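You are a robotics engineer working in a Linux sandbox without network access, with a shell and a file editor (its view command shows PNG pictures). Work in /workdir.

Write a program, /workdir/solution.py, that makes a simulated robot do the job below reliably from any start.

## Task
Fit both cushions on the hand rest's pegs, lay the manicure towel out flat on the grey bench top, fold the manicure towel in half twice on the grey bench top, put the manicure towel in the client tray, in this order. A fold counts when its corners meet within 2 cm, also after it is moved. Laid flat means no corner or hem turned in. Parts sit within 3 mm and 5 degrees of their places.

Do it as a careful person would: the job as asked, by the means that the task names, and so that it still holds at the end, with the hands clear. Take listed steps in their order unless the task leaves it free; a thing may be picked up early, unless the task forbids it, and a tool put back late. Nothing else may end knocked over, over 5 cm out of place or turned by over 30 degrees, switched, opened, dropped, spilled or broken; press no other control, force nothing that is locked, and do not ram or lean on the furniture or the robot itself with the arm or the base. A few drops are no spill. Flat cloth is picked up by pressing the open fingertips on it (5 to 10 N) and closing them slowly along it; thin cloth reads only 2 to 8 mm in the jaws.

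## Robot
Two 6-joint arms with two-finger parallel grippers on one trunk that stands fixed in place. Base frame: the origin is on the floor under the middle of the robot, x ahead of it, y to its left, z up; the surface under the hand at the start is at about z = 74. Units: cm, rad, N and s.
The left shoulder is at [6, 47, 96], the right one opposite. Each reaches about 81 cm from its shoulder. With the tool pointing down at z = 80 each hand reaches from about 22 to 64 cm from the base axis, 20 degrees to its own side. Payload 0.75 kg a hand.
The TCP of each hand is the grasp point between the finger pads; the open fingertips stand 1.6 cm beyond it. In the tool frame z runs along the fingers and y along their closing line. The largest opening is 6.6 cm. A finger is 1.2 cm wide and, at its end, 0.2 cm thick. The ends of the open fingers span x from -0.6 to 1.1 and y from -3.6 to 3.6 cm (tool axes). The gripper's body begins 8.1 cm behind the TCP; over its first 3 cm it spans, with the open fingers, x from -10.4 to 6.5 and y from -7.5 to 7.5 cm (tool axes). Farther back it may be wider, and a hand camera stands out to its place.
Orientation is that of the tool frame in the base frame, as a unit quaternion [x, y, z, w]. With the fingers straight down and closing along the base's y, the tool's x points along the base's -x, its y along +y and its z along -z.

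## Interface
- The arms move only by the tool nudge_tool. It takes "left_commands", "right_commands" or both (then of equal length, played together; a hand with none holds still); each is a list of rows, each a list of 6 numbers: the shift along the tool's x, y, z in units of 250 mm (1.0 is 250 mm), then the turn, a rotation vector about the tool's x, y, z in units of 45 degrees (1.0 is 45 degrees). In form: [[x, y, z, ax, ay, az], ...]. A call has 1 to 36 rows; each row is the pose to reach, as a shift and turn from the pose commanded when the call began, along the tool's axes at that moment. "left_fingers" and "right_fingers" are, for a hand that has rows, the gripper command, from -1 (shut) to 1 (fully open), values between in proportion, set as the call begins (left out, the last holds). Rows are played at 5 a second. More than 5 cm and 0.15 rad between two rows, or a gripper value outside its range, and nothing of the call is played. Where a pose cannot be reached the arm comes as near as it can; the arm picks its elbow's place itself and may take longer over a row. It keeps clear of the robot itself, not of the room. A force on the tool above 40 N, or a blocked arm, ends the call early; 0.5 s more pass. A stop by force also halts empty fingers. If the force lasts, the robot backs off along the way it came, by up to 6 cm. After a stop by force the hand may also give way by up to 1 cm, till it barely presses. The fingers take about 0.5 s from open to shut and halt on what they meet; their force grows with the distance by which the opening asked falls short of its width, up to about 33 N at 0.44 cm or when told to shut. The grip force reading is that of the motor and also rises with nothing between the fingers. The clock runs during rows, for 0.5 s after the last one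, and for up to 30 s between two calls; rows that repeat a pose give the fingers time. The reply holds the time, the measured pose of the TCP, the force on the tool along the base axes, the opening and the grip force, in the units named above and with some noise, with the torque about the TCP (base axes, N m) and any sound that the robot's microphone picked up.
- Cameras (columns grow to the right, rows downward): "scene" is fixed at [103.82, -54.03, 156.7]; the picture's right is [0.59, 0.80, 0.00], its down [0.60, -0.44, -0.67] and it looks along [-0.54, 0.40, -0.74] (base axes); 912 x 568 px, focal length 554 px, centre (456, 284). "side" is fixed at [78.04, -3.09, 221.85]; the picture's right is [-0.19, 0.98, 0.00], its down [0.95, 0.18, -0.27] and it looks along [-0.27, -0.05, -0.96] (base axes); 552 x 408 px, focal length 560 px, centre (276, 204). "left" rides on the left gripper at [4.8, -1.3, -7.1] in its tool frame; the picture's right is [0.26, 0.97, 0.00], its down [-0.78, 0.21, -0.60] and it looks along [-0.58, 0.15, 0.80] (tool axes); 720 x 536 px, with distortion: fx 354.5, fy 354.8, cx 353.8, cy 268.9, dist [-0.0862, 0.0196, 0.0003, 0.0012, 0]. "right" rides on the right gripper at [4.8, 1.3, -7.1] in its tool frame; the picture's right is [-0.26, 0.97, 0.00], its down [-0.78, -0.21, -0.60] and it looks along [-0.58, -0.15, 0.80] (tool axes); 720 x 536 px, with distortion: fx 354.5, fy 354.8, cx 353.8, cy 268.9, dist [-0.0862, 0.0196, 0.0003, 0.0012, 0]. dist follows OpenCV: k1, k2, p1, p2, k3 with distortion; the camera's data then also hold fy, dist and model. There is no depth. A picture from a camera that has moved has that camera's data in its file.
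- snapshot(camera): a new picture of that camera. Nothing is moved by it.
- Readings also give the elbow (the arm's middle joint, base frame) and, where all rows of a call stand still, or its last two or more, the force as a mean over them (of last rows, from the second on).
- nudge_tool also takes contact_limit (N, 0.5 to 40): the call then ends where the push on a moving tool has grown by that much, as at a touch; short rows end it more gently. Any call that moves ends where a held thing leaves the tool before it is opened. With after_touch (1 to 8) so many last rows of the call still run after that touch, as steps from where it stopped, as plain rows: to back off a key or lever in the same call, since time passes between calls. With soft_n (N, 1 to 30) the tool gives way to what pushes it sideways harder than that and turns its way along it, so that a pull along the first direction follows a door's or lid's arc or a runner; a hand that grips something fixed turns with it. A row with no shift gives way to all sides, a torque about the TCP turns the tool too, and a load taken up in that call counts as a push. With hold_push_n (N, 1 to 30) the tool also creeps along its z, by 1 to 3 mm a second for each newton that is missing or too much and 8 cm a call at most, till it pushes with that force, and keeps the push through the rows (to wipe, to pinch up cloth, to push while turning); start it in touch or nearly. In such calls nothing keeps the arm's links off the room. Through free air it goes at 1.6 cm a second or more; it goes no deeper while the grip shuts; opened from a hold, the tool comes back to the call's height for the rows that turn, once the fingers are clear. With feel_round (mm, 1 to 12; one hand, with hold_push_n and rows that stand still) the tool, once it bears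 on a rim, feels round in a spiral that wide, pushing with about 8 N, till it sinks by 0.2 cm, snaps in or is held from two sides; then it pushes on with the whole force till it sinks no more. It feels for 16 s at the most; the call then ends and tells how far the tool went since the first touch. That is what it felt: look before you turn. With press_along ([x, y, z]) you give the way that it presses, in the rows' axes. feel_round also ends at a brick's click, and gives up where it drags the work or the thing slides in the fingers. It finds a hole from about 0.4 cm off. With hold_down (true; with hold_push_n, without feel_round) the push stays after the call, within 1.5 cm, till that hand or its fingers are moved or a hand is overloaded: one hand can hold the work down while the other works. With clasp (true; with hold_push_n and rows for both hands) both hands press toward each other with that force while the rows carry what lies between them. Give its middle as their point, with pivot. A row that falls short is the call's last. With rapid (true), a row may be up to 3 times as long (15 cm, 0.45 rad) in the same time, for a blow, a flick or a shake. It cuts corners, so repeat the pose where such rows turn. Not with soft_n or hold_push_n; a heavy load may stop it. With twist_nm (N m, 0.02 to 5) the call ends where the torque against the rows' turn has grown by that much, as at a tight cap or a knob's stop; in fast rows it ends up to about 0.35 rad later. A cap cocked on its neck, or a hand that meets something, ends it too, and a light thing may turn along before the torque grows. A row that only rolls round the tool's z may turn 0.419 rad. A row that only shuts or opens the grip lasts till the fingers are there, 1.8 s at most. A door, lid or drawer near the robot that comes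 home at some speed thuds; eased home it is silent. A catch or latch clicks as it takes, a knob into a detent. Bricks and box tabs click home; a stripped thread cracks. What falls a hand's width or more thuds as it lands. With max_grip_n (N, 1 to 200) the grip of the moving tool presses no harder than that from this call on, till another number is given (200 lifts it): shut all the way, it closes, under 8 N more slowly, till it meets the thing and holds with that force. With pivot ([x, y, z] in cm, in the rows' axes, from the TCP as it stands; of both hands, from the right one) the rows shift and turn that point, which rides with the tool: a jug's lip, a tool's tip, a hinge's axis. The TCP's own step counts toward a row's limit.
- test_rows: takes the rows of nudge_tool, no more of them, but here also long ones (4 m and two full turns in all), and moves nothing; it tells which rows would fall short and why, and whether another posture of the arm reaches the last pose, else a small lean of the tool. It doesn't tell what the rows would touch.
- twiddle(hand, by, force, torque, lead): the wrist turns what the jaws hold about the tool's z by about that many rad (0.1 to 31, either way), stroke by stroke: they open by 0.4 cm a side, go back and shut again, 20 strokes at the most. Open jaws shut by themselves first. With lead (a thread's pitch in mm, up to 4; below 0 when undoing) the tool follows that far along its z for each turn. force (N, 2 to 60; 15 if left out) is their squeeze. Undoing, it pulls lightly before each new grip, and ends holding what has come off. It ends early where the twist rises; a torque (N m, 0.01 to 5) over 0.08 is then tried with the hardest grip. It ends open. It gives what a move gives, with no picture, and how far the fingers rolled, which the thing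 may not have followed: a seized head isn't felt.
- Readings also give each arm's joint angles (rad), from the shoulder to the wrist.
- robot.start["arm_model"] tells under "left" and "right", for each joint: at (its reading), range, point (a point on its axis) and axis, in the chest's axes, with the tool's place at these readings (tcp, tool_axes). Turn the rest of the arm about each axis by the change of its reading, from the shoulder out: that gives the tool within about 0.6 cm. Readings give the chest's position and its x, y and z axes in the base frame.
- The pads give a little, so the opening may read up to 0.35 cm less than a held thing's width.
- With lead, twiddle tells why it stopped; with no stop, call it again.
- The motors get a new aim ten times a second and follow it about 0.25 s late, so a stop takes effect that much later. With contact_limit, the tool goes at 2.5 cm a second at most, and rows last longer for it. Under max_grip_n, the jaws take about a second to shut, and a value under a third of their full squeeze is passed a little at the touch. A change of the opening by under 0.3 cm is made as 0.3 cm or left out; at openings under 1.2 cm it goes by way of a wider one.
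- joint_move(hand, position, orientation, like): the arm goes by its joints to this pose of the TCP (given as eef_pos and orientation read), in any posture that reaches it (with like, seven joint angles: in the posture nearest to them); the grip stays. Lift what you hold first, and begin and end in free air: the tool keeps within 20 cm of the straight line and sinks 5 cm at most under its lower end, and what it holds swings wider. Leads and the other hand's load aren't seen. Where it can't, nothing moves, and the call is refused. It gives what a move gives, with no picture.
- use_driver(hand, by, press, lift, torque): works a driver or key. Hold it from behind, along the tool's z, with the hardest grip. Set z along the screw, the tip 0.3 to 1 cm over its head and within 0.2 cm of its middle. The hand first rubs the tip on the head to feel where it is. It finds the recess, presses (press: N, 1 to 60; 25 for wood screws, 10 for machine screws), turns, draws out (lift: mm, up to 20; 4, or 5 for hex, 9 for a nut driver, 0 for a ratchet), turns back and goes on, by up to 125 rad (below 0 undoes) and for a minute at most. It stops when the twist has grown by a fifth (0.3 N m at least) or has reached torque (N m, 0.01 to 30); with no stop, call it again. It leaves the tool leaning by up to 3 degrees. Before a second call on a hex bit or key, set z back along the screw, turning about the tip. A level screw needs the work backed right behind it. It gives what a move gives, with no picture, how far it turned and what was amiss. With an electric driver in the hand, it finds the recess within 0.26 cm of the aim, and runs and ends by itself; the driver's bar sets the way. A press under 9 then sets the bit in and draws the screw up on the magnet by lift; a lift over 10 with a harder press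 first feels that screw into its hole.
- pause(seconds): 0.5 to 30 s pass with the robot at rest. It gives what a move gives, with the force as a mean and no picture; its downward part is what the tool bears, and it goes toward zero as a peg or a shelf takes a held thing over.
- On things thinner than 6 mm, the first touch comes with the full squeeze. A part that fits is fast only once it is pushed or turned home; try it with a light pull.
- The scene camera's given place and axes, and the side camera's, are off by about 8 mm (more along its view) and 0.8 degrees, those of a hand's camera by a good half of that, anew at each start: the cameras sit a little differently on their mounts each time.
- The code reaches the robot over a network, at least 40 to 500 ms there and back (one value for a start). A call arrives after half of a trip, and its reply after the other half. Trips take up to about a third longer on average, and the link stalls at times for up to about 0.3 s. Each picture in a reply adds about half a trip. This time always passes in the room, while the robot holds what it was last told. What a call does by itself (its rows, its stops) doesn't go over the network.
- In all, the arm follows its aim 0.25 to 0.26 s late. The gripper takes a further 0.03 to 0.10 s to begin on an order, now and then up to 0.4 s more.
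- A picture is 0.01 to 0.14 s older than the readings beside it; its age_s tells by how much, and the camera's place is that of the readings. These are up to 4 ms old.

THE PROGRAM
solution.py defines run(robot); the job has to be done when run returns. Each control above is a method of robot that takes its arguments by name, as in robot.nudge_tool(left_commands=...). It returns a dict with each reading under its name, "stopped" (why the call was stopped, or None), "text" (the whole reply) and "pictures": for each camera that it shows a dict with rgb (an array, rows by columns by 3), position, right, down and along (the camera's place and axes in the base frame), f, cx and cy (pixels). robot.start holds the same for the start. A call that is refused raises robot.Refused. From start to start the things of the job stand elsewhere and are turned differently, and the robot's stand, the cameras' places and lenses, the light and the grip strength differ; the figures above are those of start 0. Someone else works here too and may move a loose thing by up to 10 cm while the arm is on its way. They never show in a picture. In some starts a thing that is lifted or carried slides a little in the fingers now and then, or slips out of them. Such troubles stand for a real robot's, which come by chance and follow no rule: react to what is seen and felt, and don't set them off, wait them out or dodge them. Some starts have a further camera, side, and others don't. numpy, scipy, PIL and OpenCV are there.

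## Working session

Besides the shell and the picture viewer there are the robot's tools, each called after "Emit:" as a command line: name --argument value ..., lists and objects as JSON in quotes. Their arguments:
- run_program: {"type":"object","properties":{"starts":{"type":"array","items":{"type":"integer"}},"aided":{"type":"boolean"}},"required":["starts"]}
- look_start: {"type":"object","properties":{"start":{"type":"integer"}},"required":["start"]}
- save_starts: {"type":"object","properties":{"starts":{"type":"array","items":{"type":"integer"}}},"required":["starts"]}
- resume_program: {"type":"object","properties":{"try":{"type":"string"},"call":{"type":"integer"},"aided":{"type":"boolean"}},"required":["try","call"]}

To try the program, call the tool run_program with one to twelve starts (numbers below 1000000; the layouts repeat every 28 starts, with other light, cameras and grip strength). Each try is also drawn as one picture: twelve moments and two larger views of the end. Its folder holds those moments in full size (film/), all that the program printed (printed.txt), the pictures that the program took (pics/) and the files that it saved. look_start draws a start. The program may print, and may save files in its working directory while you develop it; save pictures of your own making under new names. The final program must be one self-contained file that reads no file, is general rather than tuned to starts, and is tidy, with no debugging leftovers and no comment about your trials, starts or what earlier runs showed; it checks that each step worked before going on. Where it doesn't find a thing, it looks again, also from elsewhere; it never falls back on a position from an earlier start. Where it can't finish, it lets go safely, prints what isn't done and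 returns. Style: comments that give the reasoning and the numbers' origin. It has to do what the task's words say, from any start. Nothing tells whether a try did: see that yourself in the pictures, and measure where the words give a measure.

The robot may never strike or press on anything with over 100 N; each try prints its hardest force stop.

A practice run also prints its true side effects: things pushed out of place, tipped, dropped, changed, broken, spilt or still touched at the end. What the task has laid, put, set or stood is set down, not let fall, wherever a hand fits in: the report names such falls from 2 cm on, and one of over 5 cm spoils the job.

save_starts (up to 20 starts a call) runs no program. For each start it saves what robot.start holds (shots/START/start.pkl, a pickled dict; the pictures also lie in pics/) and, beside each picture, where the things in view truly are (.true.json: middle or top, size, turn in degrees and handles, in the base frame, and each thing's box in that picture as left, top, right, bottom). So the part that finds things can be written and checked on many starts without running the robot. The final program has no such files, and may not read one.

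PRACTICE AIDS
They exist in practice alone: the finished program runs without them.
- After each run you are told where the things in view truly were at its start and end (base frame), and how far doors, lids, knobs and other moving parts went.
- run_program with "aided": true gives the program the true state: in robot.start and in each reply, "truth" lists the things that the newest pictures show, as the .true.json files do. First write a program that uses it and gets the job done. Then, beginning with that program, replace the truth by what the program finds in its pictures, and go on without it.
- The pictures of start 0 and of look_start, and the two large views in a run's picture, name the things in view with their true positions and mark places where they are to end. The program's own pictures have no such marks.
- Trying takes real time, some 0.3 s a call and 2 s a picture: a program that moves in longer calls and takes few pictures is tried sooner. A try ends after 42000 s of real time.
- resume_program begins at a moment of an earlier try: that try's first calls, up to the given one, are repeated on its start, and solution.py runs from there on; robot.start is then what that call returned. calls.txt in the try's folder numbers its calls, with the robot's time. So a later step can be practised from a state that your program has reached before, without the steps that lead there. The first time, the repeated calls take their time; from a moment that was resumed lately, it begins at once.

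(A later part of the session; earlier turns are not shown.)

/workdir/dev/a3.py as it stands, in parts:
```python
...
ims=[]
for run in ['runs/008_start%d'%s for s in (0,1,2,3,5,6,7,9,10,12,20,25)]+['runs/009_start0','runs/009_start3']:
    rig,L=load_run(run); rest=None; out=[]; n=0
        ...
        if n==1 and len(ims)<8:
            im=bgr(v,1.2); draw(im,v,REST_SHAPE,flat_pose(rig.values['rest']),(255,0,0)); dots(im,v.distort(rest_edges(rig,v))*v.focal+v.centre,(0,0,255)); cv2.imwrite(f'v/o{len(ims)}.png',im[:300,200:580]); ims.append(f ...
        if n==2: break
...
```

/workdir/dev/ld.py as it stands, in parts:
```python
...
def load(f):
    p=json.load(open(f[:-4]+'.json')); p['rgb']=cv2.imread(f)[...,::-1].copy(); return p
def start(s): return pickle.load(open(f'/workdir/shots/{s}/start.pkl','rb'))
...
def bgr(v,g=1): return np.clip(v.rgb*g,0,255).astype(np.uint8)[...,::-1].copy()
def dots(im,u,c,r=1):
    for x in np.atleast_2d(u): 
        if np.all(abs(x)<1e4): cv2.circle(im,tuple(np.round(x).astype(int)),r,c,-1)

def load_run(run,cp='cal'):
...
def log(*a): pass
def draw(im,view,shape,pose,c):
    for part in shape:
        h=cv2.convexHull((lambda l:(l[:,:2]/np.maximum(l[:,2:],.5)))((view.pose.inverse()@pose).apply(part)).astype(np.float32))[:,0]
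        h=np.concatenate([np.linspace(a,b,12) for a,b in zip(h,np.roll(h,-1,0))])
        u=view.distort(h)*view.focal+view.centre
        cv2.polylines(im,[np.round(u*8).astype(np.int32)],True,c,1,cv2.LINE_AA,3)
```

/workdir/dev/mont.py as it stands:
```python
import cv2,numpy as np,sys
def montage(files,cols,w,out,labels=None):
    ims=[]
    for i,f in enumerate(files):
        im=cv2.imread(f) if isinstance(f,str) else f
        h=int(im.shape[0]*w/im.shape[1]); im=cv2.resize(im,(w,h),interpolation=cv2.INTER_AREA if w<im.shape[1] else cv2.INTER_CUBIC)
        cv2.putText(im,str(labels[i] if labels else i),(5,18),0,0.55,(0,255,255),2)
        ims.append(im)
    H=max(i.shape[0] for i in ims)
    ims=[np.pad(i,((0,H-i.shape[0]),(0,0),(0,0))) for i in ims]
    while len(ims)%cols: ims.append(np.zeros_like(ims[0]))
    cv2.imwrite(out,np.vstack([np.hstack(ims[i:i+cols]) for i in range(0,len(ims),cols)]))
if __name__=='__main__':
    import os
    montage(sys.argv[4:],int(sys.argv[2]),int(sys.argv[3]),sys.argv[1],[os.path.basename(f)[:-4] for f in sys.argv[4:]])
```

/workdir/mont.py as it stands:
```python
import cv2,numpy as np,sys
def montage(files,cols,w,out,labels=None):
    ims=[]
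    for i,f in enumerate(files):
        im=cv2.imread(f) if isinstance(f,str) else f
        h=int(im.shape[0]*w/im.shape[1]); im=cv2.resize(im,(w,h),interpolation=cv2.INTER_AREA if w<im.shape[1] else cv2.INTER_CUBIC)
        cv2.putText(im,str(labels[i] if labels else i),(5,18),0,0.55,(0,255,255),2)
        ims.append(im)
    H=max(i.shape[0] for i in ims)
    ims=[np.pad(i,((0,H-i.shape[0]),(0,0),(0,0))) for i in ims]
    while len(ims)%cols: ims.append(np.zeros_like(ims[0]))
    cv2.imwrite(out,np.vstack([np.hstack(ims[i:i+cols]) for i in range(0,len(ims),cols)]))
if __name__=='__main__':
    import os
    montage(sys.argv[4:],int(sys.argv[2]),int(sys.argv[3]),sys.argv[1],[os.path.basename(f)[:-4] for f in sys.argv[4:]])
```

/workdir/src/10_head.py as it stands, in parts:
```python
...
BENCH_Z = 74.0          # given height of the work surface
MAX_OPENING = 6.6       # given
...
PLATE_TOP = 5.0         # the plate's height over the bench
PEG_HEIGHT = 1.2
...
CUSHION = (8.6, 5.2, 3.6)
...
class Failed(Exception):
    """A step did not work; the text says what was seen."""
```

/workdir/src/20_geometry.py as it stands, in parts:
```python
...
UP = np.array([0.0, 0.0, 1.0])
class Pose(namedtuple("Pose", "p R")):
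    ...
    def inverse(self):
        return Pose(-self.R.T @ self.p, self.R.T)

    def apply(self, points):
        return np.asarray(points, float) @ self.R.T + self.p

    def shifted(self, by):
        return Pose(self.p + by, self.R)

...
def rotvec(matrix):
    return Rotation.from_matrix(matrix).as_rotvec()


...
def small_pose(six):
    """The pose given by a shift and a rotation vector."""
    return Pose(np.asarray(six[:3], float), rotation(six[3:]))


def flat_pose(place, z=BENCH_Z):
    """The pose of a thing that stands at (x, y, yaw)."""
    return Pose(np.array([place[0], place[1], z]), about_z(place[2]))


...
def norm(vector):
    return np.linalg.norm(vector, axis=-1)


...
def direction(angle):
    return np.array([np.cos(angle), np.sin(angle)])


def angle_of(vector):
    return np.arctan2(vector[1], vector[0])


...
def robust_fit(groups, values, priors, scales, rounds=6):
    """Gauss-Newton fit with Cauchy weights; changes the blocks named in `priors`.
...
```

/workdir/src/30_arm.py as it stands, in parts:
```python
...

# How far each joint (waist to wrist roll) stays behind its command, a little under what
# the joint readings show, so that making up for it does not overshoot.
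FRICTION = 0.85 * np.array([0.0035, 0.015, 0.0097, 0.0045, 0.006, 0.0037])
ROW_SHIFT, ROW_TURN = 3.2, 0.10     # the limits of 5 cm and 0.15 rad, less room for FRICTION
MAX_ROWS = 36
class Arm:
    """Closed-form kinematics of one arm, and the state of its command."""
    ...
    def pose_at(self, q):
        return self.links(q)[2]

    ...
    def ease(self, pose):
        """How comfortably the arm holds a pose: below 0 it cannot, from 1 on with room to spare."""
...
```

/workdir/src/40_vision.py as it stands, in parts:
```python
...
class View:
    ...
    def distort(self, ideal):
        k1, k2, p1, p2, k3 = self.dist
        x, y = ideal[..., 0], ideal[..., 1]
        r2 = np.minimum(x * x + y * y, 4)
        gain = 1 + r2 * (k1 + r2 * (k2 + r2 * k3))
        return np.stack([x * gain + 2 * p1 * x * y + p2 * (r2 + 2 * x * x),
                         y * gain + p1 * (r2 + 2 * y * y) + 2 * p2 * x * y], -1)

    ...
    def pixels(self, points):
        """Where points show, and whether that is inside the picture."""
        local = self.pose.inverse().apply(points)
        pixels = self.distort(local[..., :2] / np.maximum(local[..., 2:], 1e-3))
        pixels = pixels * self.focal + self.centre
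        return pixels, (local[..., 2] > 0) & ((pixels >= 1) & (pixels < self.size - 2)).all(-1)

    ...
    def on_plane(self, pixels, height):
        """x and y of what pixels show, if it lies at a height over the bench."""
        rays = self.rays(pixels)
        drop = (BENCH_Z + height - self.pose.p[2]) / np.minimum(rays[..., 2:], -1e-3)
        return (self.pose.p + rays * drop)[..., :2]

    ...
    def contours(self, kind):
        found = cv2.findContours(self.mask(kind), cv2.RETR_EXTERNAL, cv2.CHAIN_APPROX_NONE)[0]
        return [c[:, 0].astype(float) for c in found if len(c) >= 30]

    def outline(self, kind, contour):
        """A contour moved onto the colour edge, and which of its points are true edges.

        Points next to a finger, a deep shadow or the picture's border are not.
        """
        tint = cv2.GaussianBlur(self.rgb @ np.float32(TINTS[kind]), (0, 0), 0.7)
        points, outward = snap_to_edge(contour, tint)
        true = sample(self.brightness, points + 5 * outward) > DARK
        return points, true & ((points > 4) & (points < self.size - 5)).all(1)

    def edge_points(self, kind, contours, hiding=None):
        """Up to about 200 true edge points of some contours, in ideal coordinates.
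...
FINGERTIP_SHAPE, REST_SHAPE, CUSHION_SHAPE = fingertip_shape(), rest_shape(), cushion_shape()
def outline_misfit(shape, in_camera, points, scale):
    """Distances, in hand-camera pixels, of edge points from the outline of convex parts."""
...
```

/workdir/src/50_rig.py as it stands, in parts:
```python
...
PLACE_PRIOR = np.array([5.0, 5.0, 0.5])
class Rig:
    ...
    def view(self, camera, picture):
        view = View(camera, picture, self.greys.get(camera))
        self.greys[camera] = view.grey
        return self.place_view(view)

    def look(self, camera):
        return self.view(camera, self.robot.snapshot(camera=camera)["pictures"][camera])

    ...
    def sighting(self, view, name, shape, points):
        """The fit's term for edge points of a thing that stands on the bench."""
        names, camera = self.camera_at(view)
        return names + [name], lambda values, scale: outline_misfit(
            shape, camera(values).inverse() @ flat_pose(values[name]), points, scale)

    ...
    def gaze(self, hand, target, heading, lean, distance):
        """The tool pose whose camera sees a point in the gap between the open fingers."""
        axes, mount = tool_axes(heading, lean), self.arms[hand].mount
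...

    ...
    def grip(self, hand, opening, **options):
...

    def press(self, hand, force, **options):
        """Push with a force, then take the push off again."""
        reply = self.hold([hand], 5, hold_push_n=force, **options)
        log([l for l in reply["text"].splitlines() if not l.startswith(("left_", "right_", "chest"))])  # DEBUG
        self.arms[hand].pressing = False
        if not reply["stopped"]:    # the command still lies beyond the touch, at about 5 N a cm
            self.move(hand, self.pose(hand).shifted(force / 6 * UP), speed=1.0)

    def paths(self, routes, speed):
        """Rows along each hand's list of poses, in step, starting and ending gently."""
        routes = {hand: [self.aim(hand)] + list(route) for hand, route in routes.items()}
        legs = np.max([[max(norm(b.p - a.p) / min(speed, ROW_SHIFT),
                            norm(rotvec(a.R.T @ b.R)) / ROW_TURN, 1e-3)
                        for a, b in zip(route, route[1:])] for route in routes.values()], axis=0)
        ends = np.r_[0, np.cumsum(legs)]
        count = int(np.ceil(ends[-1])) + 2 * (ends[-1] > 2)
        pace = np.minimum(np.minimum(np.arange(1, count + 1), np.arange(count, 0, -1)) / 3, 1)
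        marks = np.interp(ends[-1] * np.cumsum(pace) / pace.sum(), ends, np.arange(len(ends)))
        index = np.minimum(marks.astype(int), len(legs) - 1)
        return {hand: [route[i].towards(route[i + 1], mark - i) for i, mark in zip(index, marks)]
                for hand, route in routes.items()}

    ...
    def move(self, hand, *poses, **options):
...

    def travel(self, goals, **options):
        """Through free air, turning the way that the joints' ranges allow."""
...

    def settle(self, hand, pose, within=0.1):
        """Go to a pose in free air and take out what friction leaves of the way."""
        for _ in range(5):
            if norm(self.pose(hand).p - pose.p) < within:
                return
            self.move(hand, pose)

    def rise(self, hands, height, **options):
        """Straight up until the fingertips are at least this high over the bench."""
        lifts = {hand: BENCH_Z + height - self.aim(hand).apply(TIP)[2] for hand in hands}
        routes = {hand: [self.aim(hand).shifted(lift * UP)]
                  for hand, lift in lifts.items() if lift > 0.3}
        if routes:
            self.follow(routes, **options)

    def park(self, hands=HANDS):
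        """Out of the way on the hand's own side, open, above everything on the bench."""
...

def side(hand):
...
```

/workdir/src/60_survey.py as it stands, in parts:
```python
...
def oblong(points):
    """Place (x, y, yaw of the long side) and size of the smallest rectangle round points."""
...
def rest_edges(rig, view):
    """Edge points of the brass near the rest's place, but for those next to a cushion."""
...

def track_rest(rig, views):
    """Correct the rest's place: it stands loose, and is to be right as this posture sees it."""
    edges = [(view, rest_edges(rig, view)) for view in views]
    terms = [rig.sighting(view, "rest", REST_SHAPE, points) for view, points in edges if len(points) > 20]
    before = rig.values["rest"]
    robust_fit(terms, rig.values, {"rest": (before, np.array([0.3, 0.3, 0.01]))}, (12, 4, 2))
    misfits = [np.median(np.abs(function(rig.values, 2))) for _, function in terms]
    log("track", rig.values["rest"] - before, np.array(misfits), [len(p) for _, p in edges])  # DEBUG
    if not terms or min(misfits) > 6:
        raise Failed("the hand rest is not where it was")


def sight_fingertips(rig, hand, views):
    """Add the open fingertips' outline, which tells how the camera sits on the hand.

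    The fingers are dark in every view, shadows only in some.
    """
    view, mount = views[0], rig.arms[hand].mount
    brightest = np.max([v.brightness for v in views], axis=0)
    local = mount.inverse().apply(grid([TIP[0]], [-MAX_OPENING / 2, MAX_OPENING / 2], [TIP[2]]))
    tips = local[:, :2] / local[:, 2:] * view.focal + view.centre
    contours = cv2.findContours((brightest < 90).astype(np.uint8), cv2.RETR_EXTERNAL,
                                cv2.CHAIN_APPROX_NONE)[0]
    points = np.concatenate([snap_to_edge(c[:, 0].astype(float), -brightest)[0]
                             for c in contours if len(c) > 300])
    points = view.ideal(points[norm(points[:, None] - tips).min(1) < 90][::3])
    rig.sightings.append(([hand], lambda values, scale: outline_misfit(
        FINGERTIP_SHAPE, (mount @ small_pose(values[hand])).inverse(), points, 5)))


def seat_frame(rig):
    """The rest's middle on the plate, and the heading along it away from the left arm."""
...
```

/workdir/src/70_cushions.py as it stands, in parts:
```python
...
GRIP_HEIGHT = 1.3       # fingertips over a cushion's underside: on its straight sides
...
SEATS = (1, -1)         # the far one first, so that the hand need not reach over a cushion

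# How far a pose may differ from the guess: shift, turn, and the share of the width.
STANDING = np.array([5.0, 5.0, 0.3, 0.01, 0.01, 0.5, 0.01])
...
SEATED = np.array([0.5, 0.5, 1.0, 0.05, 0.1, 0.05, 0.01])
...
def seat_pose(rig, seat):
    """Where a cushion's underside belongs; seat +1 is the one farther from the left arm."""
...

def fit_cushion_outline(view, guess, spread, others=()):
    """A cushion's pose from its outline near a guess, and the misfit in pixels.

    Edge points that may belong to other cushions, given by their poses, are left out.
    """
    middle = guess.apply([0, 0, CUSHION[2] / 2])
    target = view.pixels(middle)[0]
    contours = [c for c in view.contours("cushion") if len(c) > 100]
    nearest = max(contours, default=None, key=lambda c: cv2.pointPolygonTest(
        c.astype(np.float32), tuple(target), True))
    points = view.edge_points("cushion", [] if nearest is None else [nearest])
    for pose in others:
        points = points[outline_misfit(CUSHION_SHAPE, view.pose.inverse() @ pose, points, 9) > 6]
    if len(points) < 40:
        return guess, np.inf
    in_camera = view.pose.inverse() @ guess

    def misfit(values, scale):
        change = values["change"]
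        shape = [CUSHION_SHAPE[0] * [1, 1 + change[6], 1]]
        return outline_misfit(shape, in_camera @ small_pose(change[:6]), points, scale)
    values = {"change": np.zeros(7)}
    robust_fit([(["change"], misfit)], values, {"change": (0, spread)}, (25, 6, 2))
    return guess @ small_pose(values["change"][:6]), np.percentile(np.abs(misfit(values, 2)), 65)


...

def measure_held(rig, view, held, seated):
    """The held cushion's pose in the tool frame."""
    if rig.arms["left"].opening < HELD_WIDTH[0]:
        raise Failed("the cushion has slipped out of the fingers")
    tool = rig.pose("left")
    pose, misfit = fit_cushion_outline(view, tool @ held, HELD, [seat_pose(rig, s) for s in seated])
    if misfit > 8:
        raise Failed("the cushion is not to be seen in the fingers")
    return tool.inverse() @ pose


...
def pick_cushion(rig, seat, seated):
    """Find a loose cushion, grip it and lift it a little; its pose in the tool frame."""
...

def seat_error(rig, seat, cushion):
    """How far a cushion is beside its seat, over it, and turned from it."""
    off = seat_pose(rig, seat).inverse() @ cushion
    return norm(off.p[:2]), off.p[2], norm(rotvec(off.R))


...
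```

View /workdir/v/a.png

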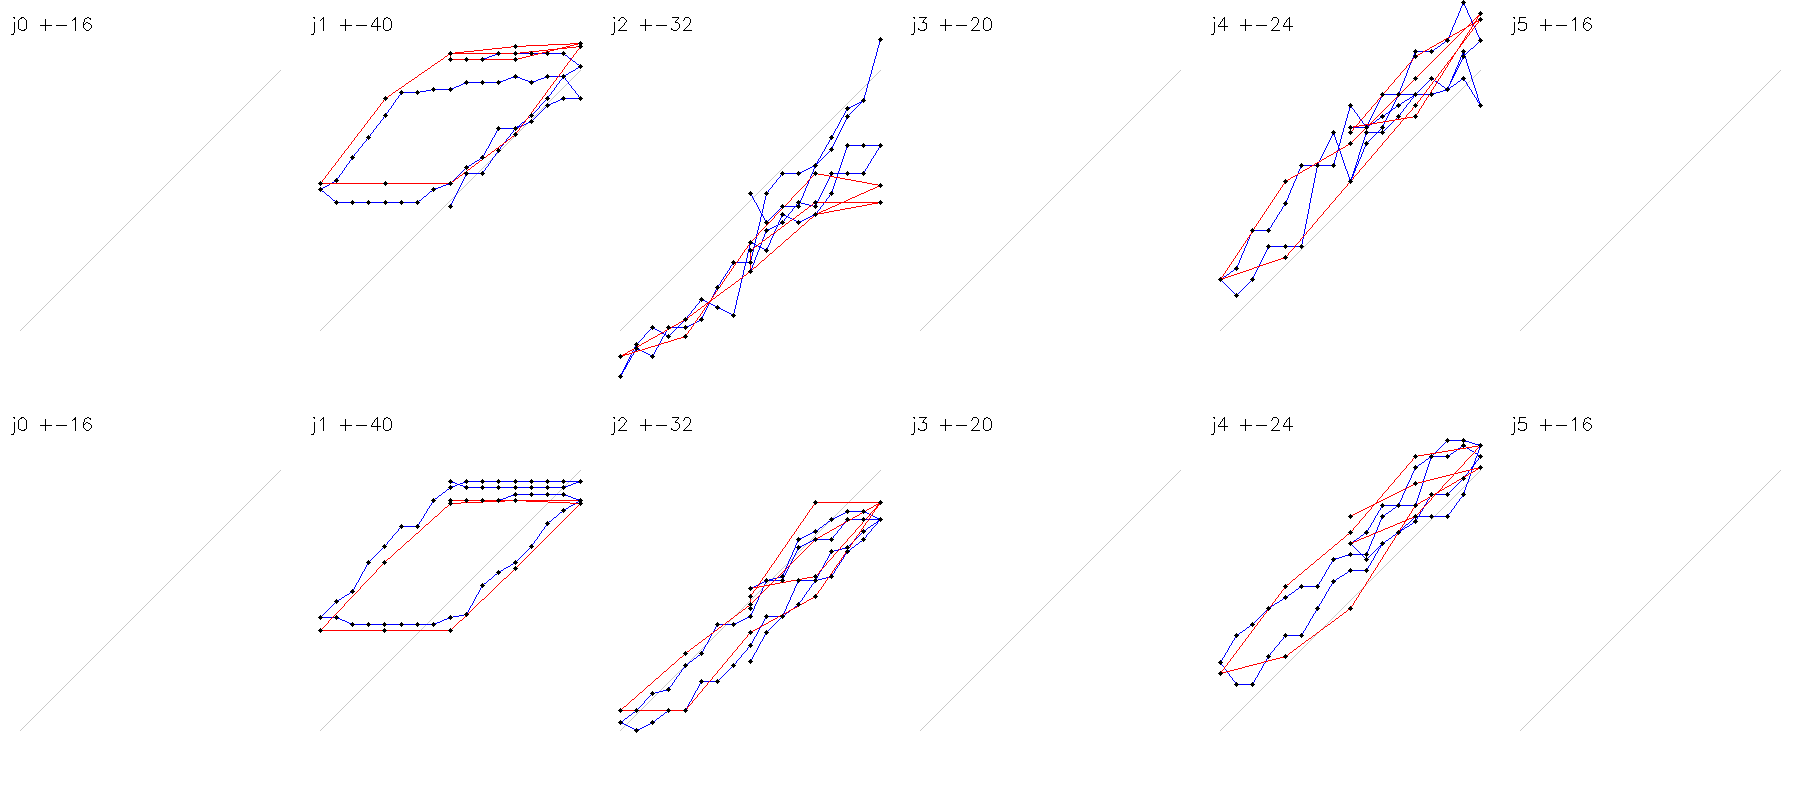

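```bash
cd /workdir && cat > dev/a4.py <<'E'
from ld import *
rec=pickle.load(open('runs/010_start0/rec.pkl','rb')); n=len(rec)//2
arm=Arm('left',start(0))
for h,R in enumerate((rec[:n],rec[n:])):
    c=np.array([r[0] for r in R]); q=np.array([r[1] for r in R])*[-1,1,1,-1,1,-1]; q2=np.array([r[2] for r in R])
    print('read-ik',(q-q2).mean(0)*1000,(q-q2).std(0)*1000)
    res=[]; out=[]
    for j in range(6):
        best=None
        for f in np.arange(0,.03,.0005):
            y=[]; p=c[0,j]
            for x in c[:,j]: p=np.clip(p,x-f,x+f); y.append(p)
            e=(q[:,j]-y)[9:]
            if best is None or e.std()<best[0]: best=(e.std(),f,e.mean(),e-e.mean())
        out.append('j%d f=%.1f bias=%.1f sd=%.1f'%(j,best[1]*1e3,best[2]*1e3,best[0]*1e3)); res.append(best[3])
    print('; '.join(out)); res=np.array(res).T
    E=np.array([arm.pose_at(c[0]+r).apply([.8,0,2.8])-arm.pose_at(c[0]).apply([.8,0,2.8]) for r in res]); print('cart sd',E.std(0),'step sd',np.diff(E,axis=0).std(0))
    print(np.corrcoef(res.T).round(1)[1:5].tolist())
E
python3 dev/a4.py
```

```text
read-ik [-0.51  0.38 -1.11  0.77  0.6   0.36] [0.62 1.21 2.33 1.03 1.72 1.04]
j0 f=3.0 bias=1.7 sd=1.0; j1 f=20.5 bias=22.6 sd=3.6; j2 f=3.0 bias=-14.2 sd=5.6; j3 f=2.0 bias=-8.6 sd=2.2; j4 f=2.5 bias=8.6 sd=3.4; j5 f=2.5 bias=-0.9 sd=2.2
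cart sd [0.07 0.06 0.18] step sd [0.08 0.06 0.19]
[[-0.1, 1.0, -0.6, 0.2, 0.4, -0.1], [0.1, -0.6, 1.0, 0.0, -0.7, 0.1], [-0.6, 0.2, 0.0, 1.0, -0.1, -0.3], [0.1, 0.4, -0.7, -0.1, 1.0, 0.1]]
read-ik [-0.4   0.07 -0.56  1.05  0.46  0.13] [0.8  0.82 1.11 1.07 1.39 1.28]
j0 f=2.5 bias=2.3 sd=1.4; j1 f=20.5 bias=13.0 sd=2.3; j2 f=5.5 bias=-5.3 sd=2.4; j3 f=2.5 bias=-6.9 sd=2.7; j4 f=4.0 bias=7.2 sd=2.4; j5 f=1.5 bias=3.5 sd=2.8
cart sd [0.07 0.07 0.11] step sd [0.08 0.08 0.11]
[[-0.1, 1.0, -0.4, -0.3, -0.1, 0.0], [0.2, -0.4, 1.0, 0.1, -0.2, 0.3], [-0.5, -0.3, 0.1, 1.0, 0.1, -0.5], [0.2, -0.1, -0.2, 0.1, 1.0, -0.0]]
```

```bash
cd /workdir && cat > dev/a5.py <<'E'
from ld import *
ims=[]; M=[]
for run in ['runs/008_start%d'%s for s in (2,10,12,6,20,9)]+['runs/009_start3']:
    rig,L=load_run(run); n0=pickle.load(open(run+'/cp_cal.pkl','rb'))['n']
    for l in [l for l in L if l['n']>n0][:22]:
        if l['opening']['left']<6 or l['camera']!='left': continue
        v=rig.view('left',load(l['file']))
        cs=[t for t in l['truth'] if t['name']=='cushion' and t['centre'][2]<76 and not t.get('tilt')]
        if not cs: continue
        c=min(cs,key=lambda t:norm(v.pixels(t['centre'])[0]-[354,150]))
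        if norm(v.pixels(c['centre'])[0]-[354,150])>170: continue
        g=flat_pose([c['centre'][0]+.5,c['centre'][1],np.radians(c['yaw'])])
        p,m=fit_cushion_outline(v,g,STANDING); M.append(m)
        if m>2.5 and len(ims)<8:
            im=bgr(v,1.2); draw(im,v,CUSHION_SHAPE,p,(255,0,0))
            dots(im,v.distort(v.edge_points('cushion',v.contours('cushion')))*v.focal+v.centre,(0,0,255)); cv2.imwrite(f'v/o{len(ims)}.png',im[:400,130:630]); ims.append(f'v/o{len(ims)}.png')
print(np.sort(M).round(1)); montage(ims,4,480,'v/a.png')
E
python3 dev/a5.py
```

```text
[0.3 0.3 0.3 0.4 0.4 0.4 0.4 0.4 0.4 0.4 0.4 0.4 0.4 0.4 0.5 0.5 0.5 0.5 0.5 0.5 0.5 0.5 0.5 0.5 0.5 0.5 0.5 0.5 0.5 0.5 0.5 0.6 0.6 0.6 0.6 0.6 0.6 0.6 0.7 0.7 0.8 1.  1.  1.1 1.2 1.2 1.2 1.2 1.2
 1.4]Traceback (most recent call last):
  File "/workdir/dev/a5.py", line 17, in <module>
    print(np.sort(M).round(1)); montage(ims,4,480,'v/a.png')
                                ~~~~~~~^^^^^^^^^^^^^^^^^^^^^
  File "/workdir/dev/mont.py", line 9, in montage
    H=max(i.shape[0] for i in ims)
ValueError: max() iterable argument is empty
```

View /workdir/v/a.png

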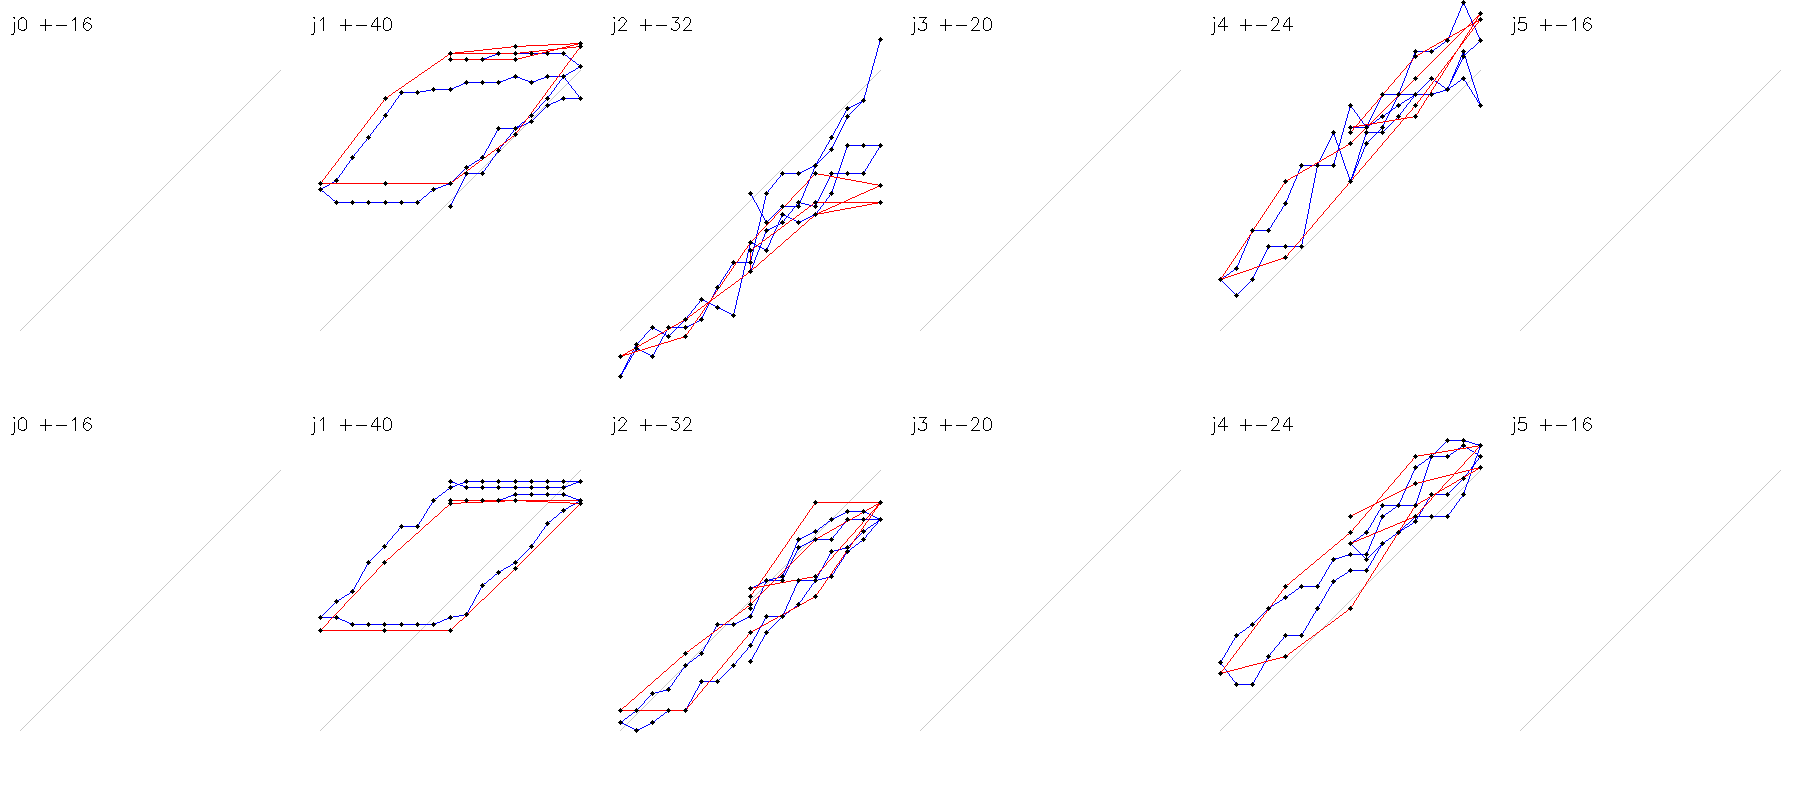

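```bash
cd /workdir && python3 - <<'E'
s=open('src/30_arm.py').read()
a=s.index('# How far each joint'); b=s.index('ROW_SHIFT, ROW_TURN')
s=s[:a]+'''# How far each joint (waist to wrist roll) stays behind its command, a little under the dead
# band that the joint readings show, so that making up for it does not overshoot.
FRICTION = np.array([0.0025, 0.016, 0.004, 0.002, 0.003, 0.002])
'''+s[b:]
open('src/30_arm.py','w').write(s)

s=open('src/40_vision.py').read()
s=s.replace("return points, true & ((points > 4) & (points < self.size - 5)).all(1)","return points, true & ((contour > 4) & (contour < self.size - 5)).all(1)")
open('src/40_vision.py','w').write(s)

s=open('src/50_rig.py').read()
a=s.index('    def press(self'); b=s.index('    def paths(self')
s=s[:a]+s[b:]
a=s.index('    def settle(self'); b=s.index('    def rise(self')
s=s[:a]+'''    def settle(self, hand, pose, within=0.1):
        """Go to a pose in free air and take out what friction leaves of the way.

        The height may be three times as far off: the shoulder has the most friction.
        """
        for _ in range(6):
            if norm((self.pose(hand).p - pose.p) / [1, 1, 3]) < within:
                return
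            self.move(hand, pose, speed=1.5)

'''+s[b:]
open('src/50_rig.py','w').write(s)

s=open('src/60_survey.py').read()
a=s.index('def track_rest'); b=s.index('def sight_fingertips')
s=s[:a]+'''def rest_misfit(rig, view):
    """How many pixels the rest's outline in a view lies from where it is expected."""
    points = rest_edges(rig, view)
    if len(points) < 20:
        return np.inf
    return np.percentile(np.abs(rig.sighting(view, "rest", REST_SHAPE, points)[1](rig.values, 2)), 65)


def track_rest(rig, views):
    """Fit the rest's place anew, for it stands loose."""
    edges = [(view, rest_edges(rig, view)) for view in views]
    terms = [rig.sighting(view, "rest", REST_SHAPE, points) for view, points in edges if len(points) > 30]
    before = rig.values["rest"]  # DEBUG
    robust_fit(terms, rig.values, {"rest": (rig.values["rest"], PLACE_PRIOR)}, (25, 8, 2, 1))
    log("track", rig.values["rest"] - before, [rest_misfit(rig, view) for view in views])  # DEBUG
    if min(rest_misfit(rig, view) for view in views) > 4:
        raise Failed("the hand rest is not where it was")


'''+s[b:]
open('src/60_survey.py','w').write(s)

s=open('src/70_cushions.py').read()
a=s.index('def fit_cushion_outline'); b=s.index('def measure_held')
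s=s[:a]+'''def nearest_green(view, cushion):
    """The green patch that is nearest to where a cushion would show, in a list if there is one."""
    target = tuple(view.pixels(cushion.apply([0, 0, CUSHION[2] / 2]))[0])
    contours = [c for c in view.contours("cushion") if len(c) > 100]
    return sorted(contours, key=lambda c: cv2.pointPolygonTest(c.astype(np.float32), target, True))[-1:]


def fit_cushion_outline(view, guess, spread, others=()):
    """A cushion's pose from its outline near a guess, and the misfit in pixels.

    Edge points that may belong to other cushions, given by their poses, are left out.
    """
    points = view.edge_points("cushion", nearest_green(view, guess))
    for pose in others:
        points = points[outline_misfit(CUSHION_SHAPE, view.pose.inverse() @ pose, points, 9) > 6]
    if len(points) < 40:
        return guess, np.inf
    in_camera = view.pose.inverse() @ guess

    def misfit(values, scale):
        change = values["change"]
        shape = [CUSHION_SHAPE[0] * [1, 1 + change[6], 1]]
        return outline_misfit(shape, in_camera @ small_pose(change[:6]), points, scale)
    values = {"change": np.zeros(7)}
    robust_fit([(["change"], misfit)], values, {"change": (0, spread)}, (25, 6, 2))
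    return guess @ small_pose(values["change"][:6]), np.percentile(np.abs(misfit(values, 2)), 65)


def measure_standing(view, guess):
    """The pose of the cushion that stands near a guess, whose turn may be far off."""
    guesses = [guess] + [flat_pose(oblong(view.on_plane(c, CUSHION[2] / 2))[0])
                         for c in nearest_green(view, guess)]
    for turn in (0, np.pi / 3, -np.pi / 3):
        for start in guesses:
            pose, misfit = fit_cushion_outline(view, start @ flat_pose([0, 0, turn], 0), STANDING)
            if misfit < 2.5 and abs(pose.p[2] - BENCH_Z) < 0.8:
                return flat_pose([*pose.p[:2], angle_of(pose.R[:, 0])], pose.p[2])
    raise Failed("no upright cushion is where it was seen")


'''+s[b:]
a=s.index('def seat_error')
s=s[:a]+'''def peck(rig, home):
    """Lower the held cushion onto the pegs with a few newtons; whether it went over them.

    Nothing slides while it bears, so the loose rest is not dragged.
    """
    rig.settle("left", home.shifted((PEG_HEIGHT + 1.0) * UP), 0.25)
    rig.settle("left", home.shifted((PEG_HEIGHT + 0.4) * UP), 0.08)
    log("  over", rig.pose("left").p - home.p, end=" ")  # DEBUG
    rig.move("left", home.shifted(-0.2 * UP), speed=0.35, pressing=True)
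    log("down", rig.pose("left").p - home.p, rig.robot.n)  # DEBUG
    return rig.pose("left").p[2] - home.p[2] < PEG_HEIGHT - 0.45


def push_on_pegs(rig, seat, held, seated):
    """Carry the held cushion over its pegs, find them and press it home."""
    # From a little before the rest the camera sees the rest's end past the cushion.
    rig.rise(["left"], PLATE_TOP + PEG_HEIGHT + GRIP_HEIGHT + 2.0)
    rig.travel({"left": (seat_pose(rig, -2) @ held.inverse()).shifted((PEG_HEIGHT + 2.0) * UP)})
    misfit = rest_misfit(rig, rig.look("left"))
    log("rest misfit", misfit)  # DEBUG
    if misfit > 10:
        raise Failed("the hand rest is not where it was")
    for count, offset in enumerate(PECKS):
        target = seat_pose(rig, seat) @ flat_pose([*(offset - [HELD_BIAS, 0]), 0], 0)
        rig.move("left", (target @ held.inverse()).shifted((PEG_HEIGHT + 1.0) * UP), speed=1.5)
        if count % 3 == 0:
            held = measure_held(rig, rig.look("left"), held, seated)
        home = target @ held.inverse()
        if not peck(rig, home):
            continue
        # The arm gives by about 1 cm for 5 N, so this presses with some 12 N.
        rig.move("left", home.shifted(-2.5 * UP), speed=0.6, pressing=True)
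        rig.move("left", home.shifted(-0.3 * UP), speed=0.6, pressing=True)
        held = measure_held(rig, rig.look("left"), held, seated)
        log("in grip", (rig.pose("left") @ held).p - target.p, "pecks", count + 1)  # DEBUG
        if (rig.pose("left") @ held).p[2] - target.p[2] < 0.5:
            return
    raise Failed("the cushion does not go onto its pegs")


def inspect_seats(rig, seats):
    """The cushions' poses on the rest, by a look along it and one from the side."""
    middle, along = seat_frame(rig)
    rig.rise(["left"], 14)
    views = []
    for heading in (along, along + np.pi / 2):
        poses = (rig.gaze("left", middle, heading, np.radians(lean), 26) for lean in (10, 20, 0, 30))
        rig.travel({"left": max(poses, key=lambda p: min(rig.arms["left"].ease(p), 0.5) - 9 * (p.p[0] < 22))})
        views.append(rig.look("left"))
    track_rest(rig, views)
    found = {}
    for seat in seats:
        pose, misfit = fit_cushion_outline(views[-1], seat_pose(rig, seat), SEATED,
                                           [seat_pose(rig, s) for s in seats if s != seat])
        off = seat_pose(rig, seat).inverse() @ pose
        log("seat", seat, off.p, np.degrees(rotvec(off.R)), misfit)  # DEBUG
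        if misfit < 4:
            found[seat] = pose
    return found


def fit_cushions(rig):
    for seat in SEATS:
        seated = SEATS[:SEATS.index(seat)]
        for _ in range(3):
            try:
                push_on_pegs(rig, seat, pick_cushion(rig, seat, seated), seated)
                rig.grip("left", MAX_OPENING)
                rig.rise(["left"], 14, speed=1.5)
                inspect_seats(rig, seated + (seat,))
                break
            except Failed as e:
                print("FAILED", e)
                if rig.arms["left"].opening < 6: raise
                rig.park(["left"])


'''
s=s.replace('''# How far a pose may differ''','''HELD_BIAS = 0.13        # a squeezed cushion's outline puts it this much too near the camera
# The holes catch the pegs from about 1.5 mm off: aim at the middle, then on rings that far apart.
PECKS = [np.zeros(2)] * 2 + [radius * direction(2 * np.pi * (k * 3 % count) / count)
                             for radius, count in ((0.15, 7), (0.3, 10)) for k in range(count)]

# How far a pose may differ''')
open('src/70_cushions.py','w').write(s)
E
cat > dev/a5.py <<'E'
from ld import *
M=[]; rs=np.random.RandomState(0); bad=[]
for run in ['runs/008_start%d'%s for s in (2,10,12,6,20,9)]+['runs/009_start3']:
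    rig,L=load_run(run); n0=pickle.load(open(run+'/cp_cal.pkl','rb'))['n']
    for l in [l for l in L if l['n']>n0][:22]:
        if l['opening']['left']<6 or l['camera']!='left': continue
        v=rig.view('left',load(l['file']))
        cs=[t for t in l['truth'] if t['name']=='cushion' and t['centre'][2]<76 and not t.get('tilt')]
        if not cs: continue
        c=min(cs,key=lambda t:norm(v.pixels(t['centre'])[0]-[354,150]))
        if norm(v.pixels(c['centre'])[0]-[354,150])>170: continue
        g=flat_pose(np.array([c['centre'][0]+.5,c['centre'][1],np.radians(c['yaw'])])+rs.randn(3)*[2,2,.5])
        try: p=measure_standing(v,g); M.append(norm(p.p[:2]-c['centre'][:2]))
        except Failed: bad.append(l['file'])
print(np.sort(M).round(1)[[0,len(M)//2,-3,-2,-1]],len(M),bad)
E
python3 dev/a5.py; ./b.sh dev/h.py dev/t1.py
```

```text
[0.  0.7 1.7 1.8 2. ] 50 []
```

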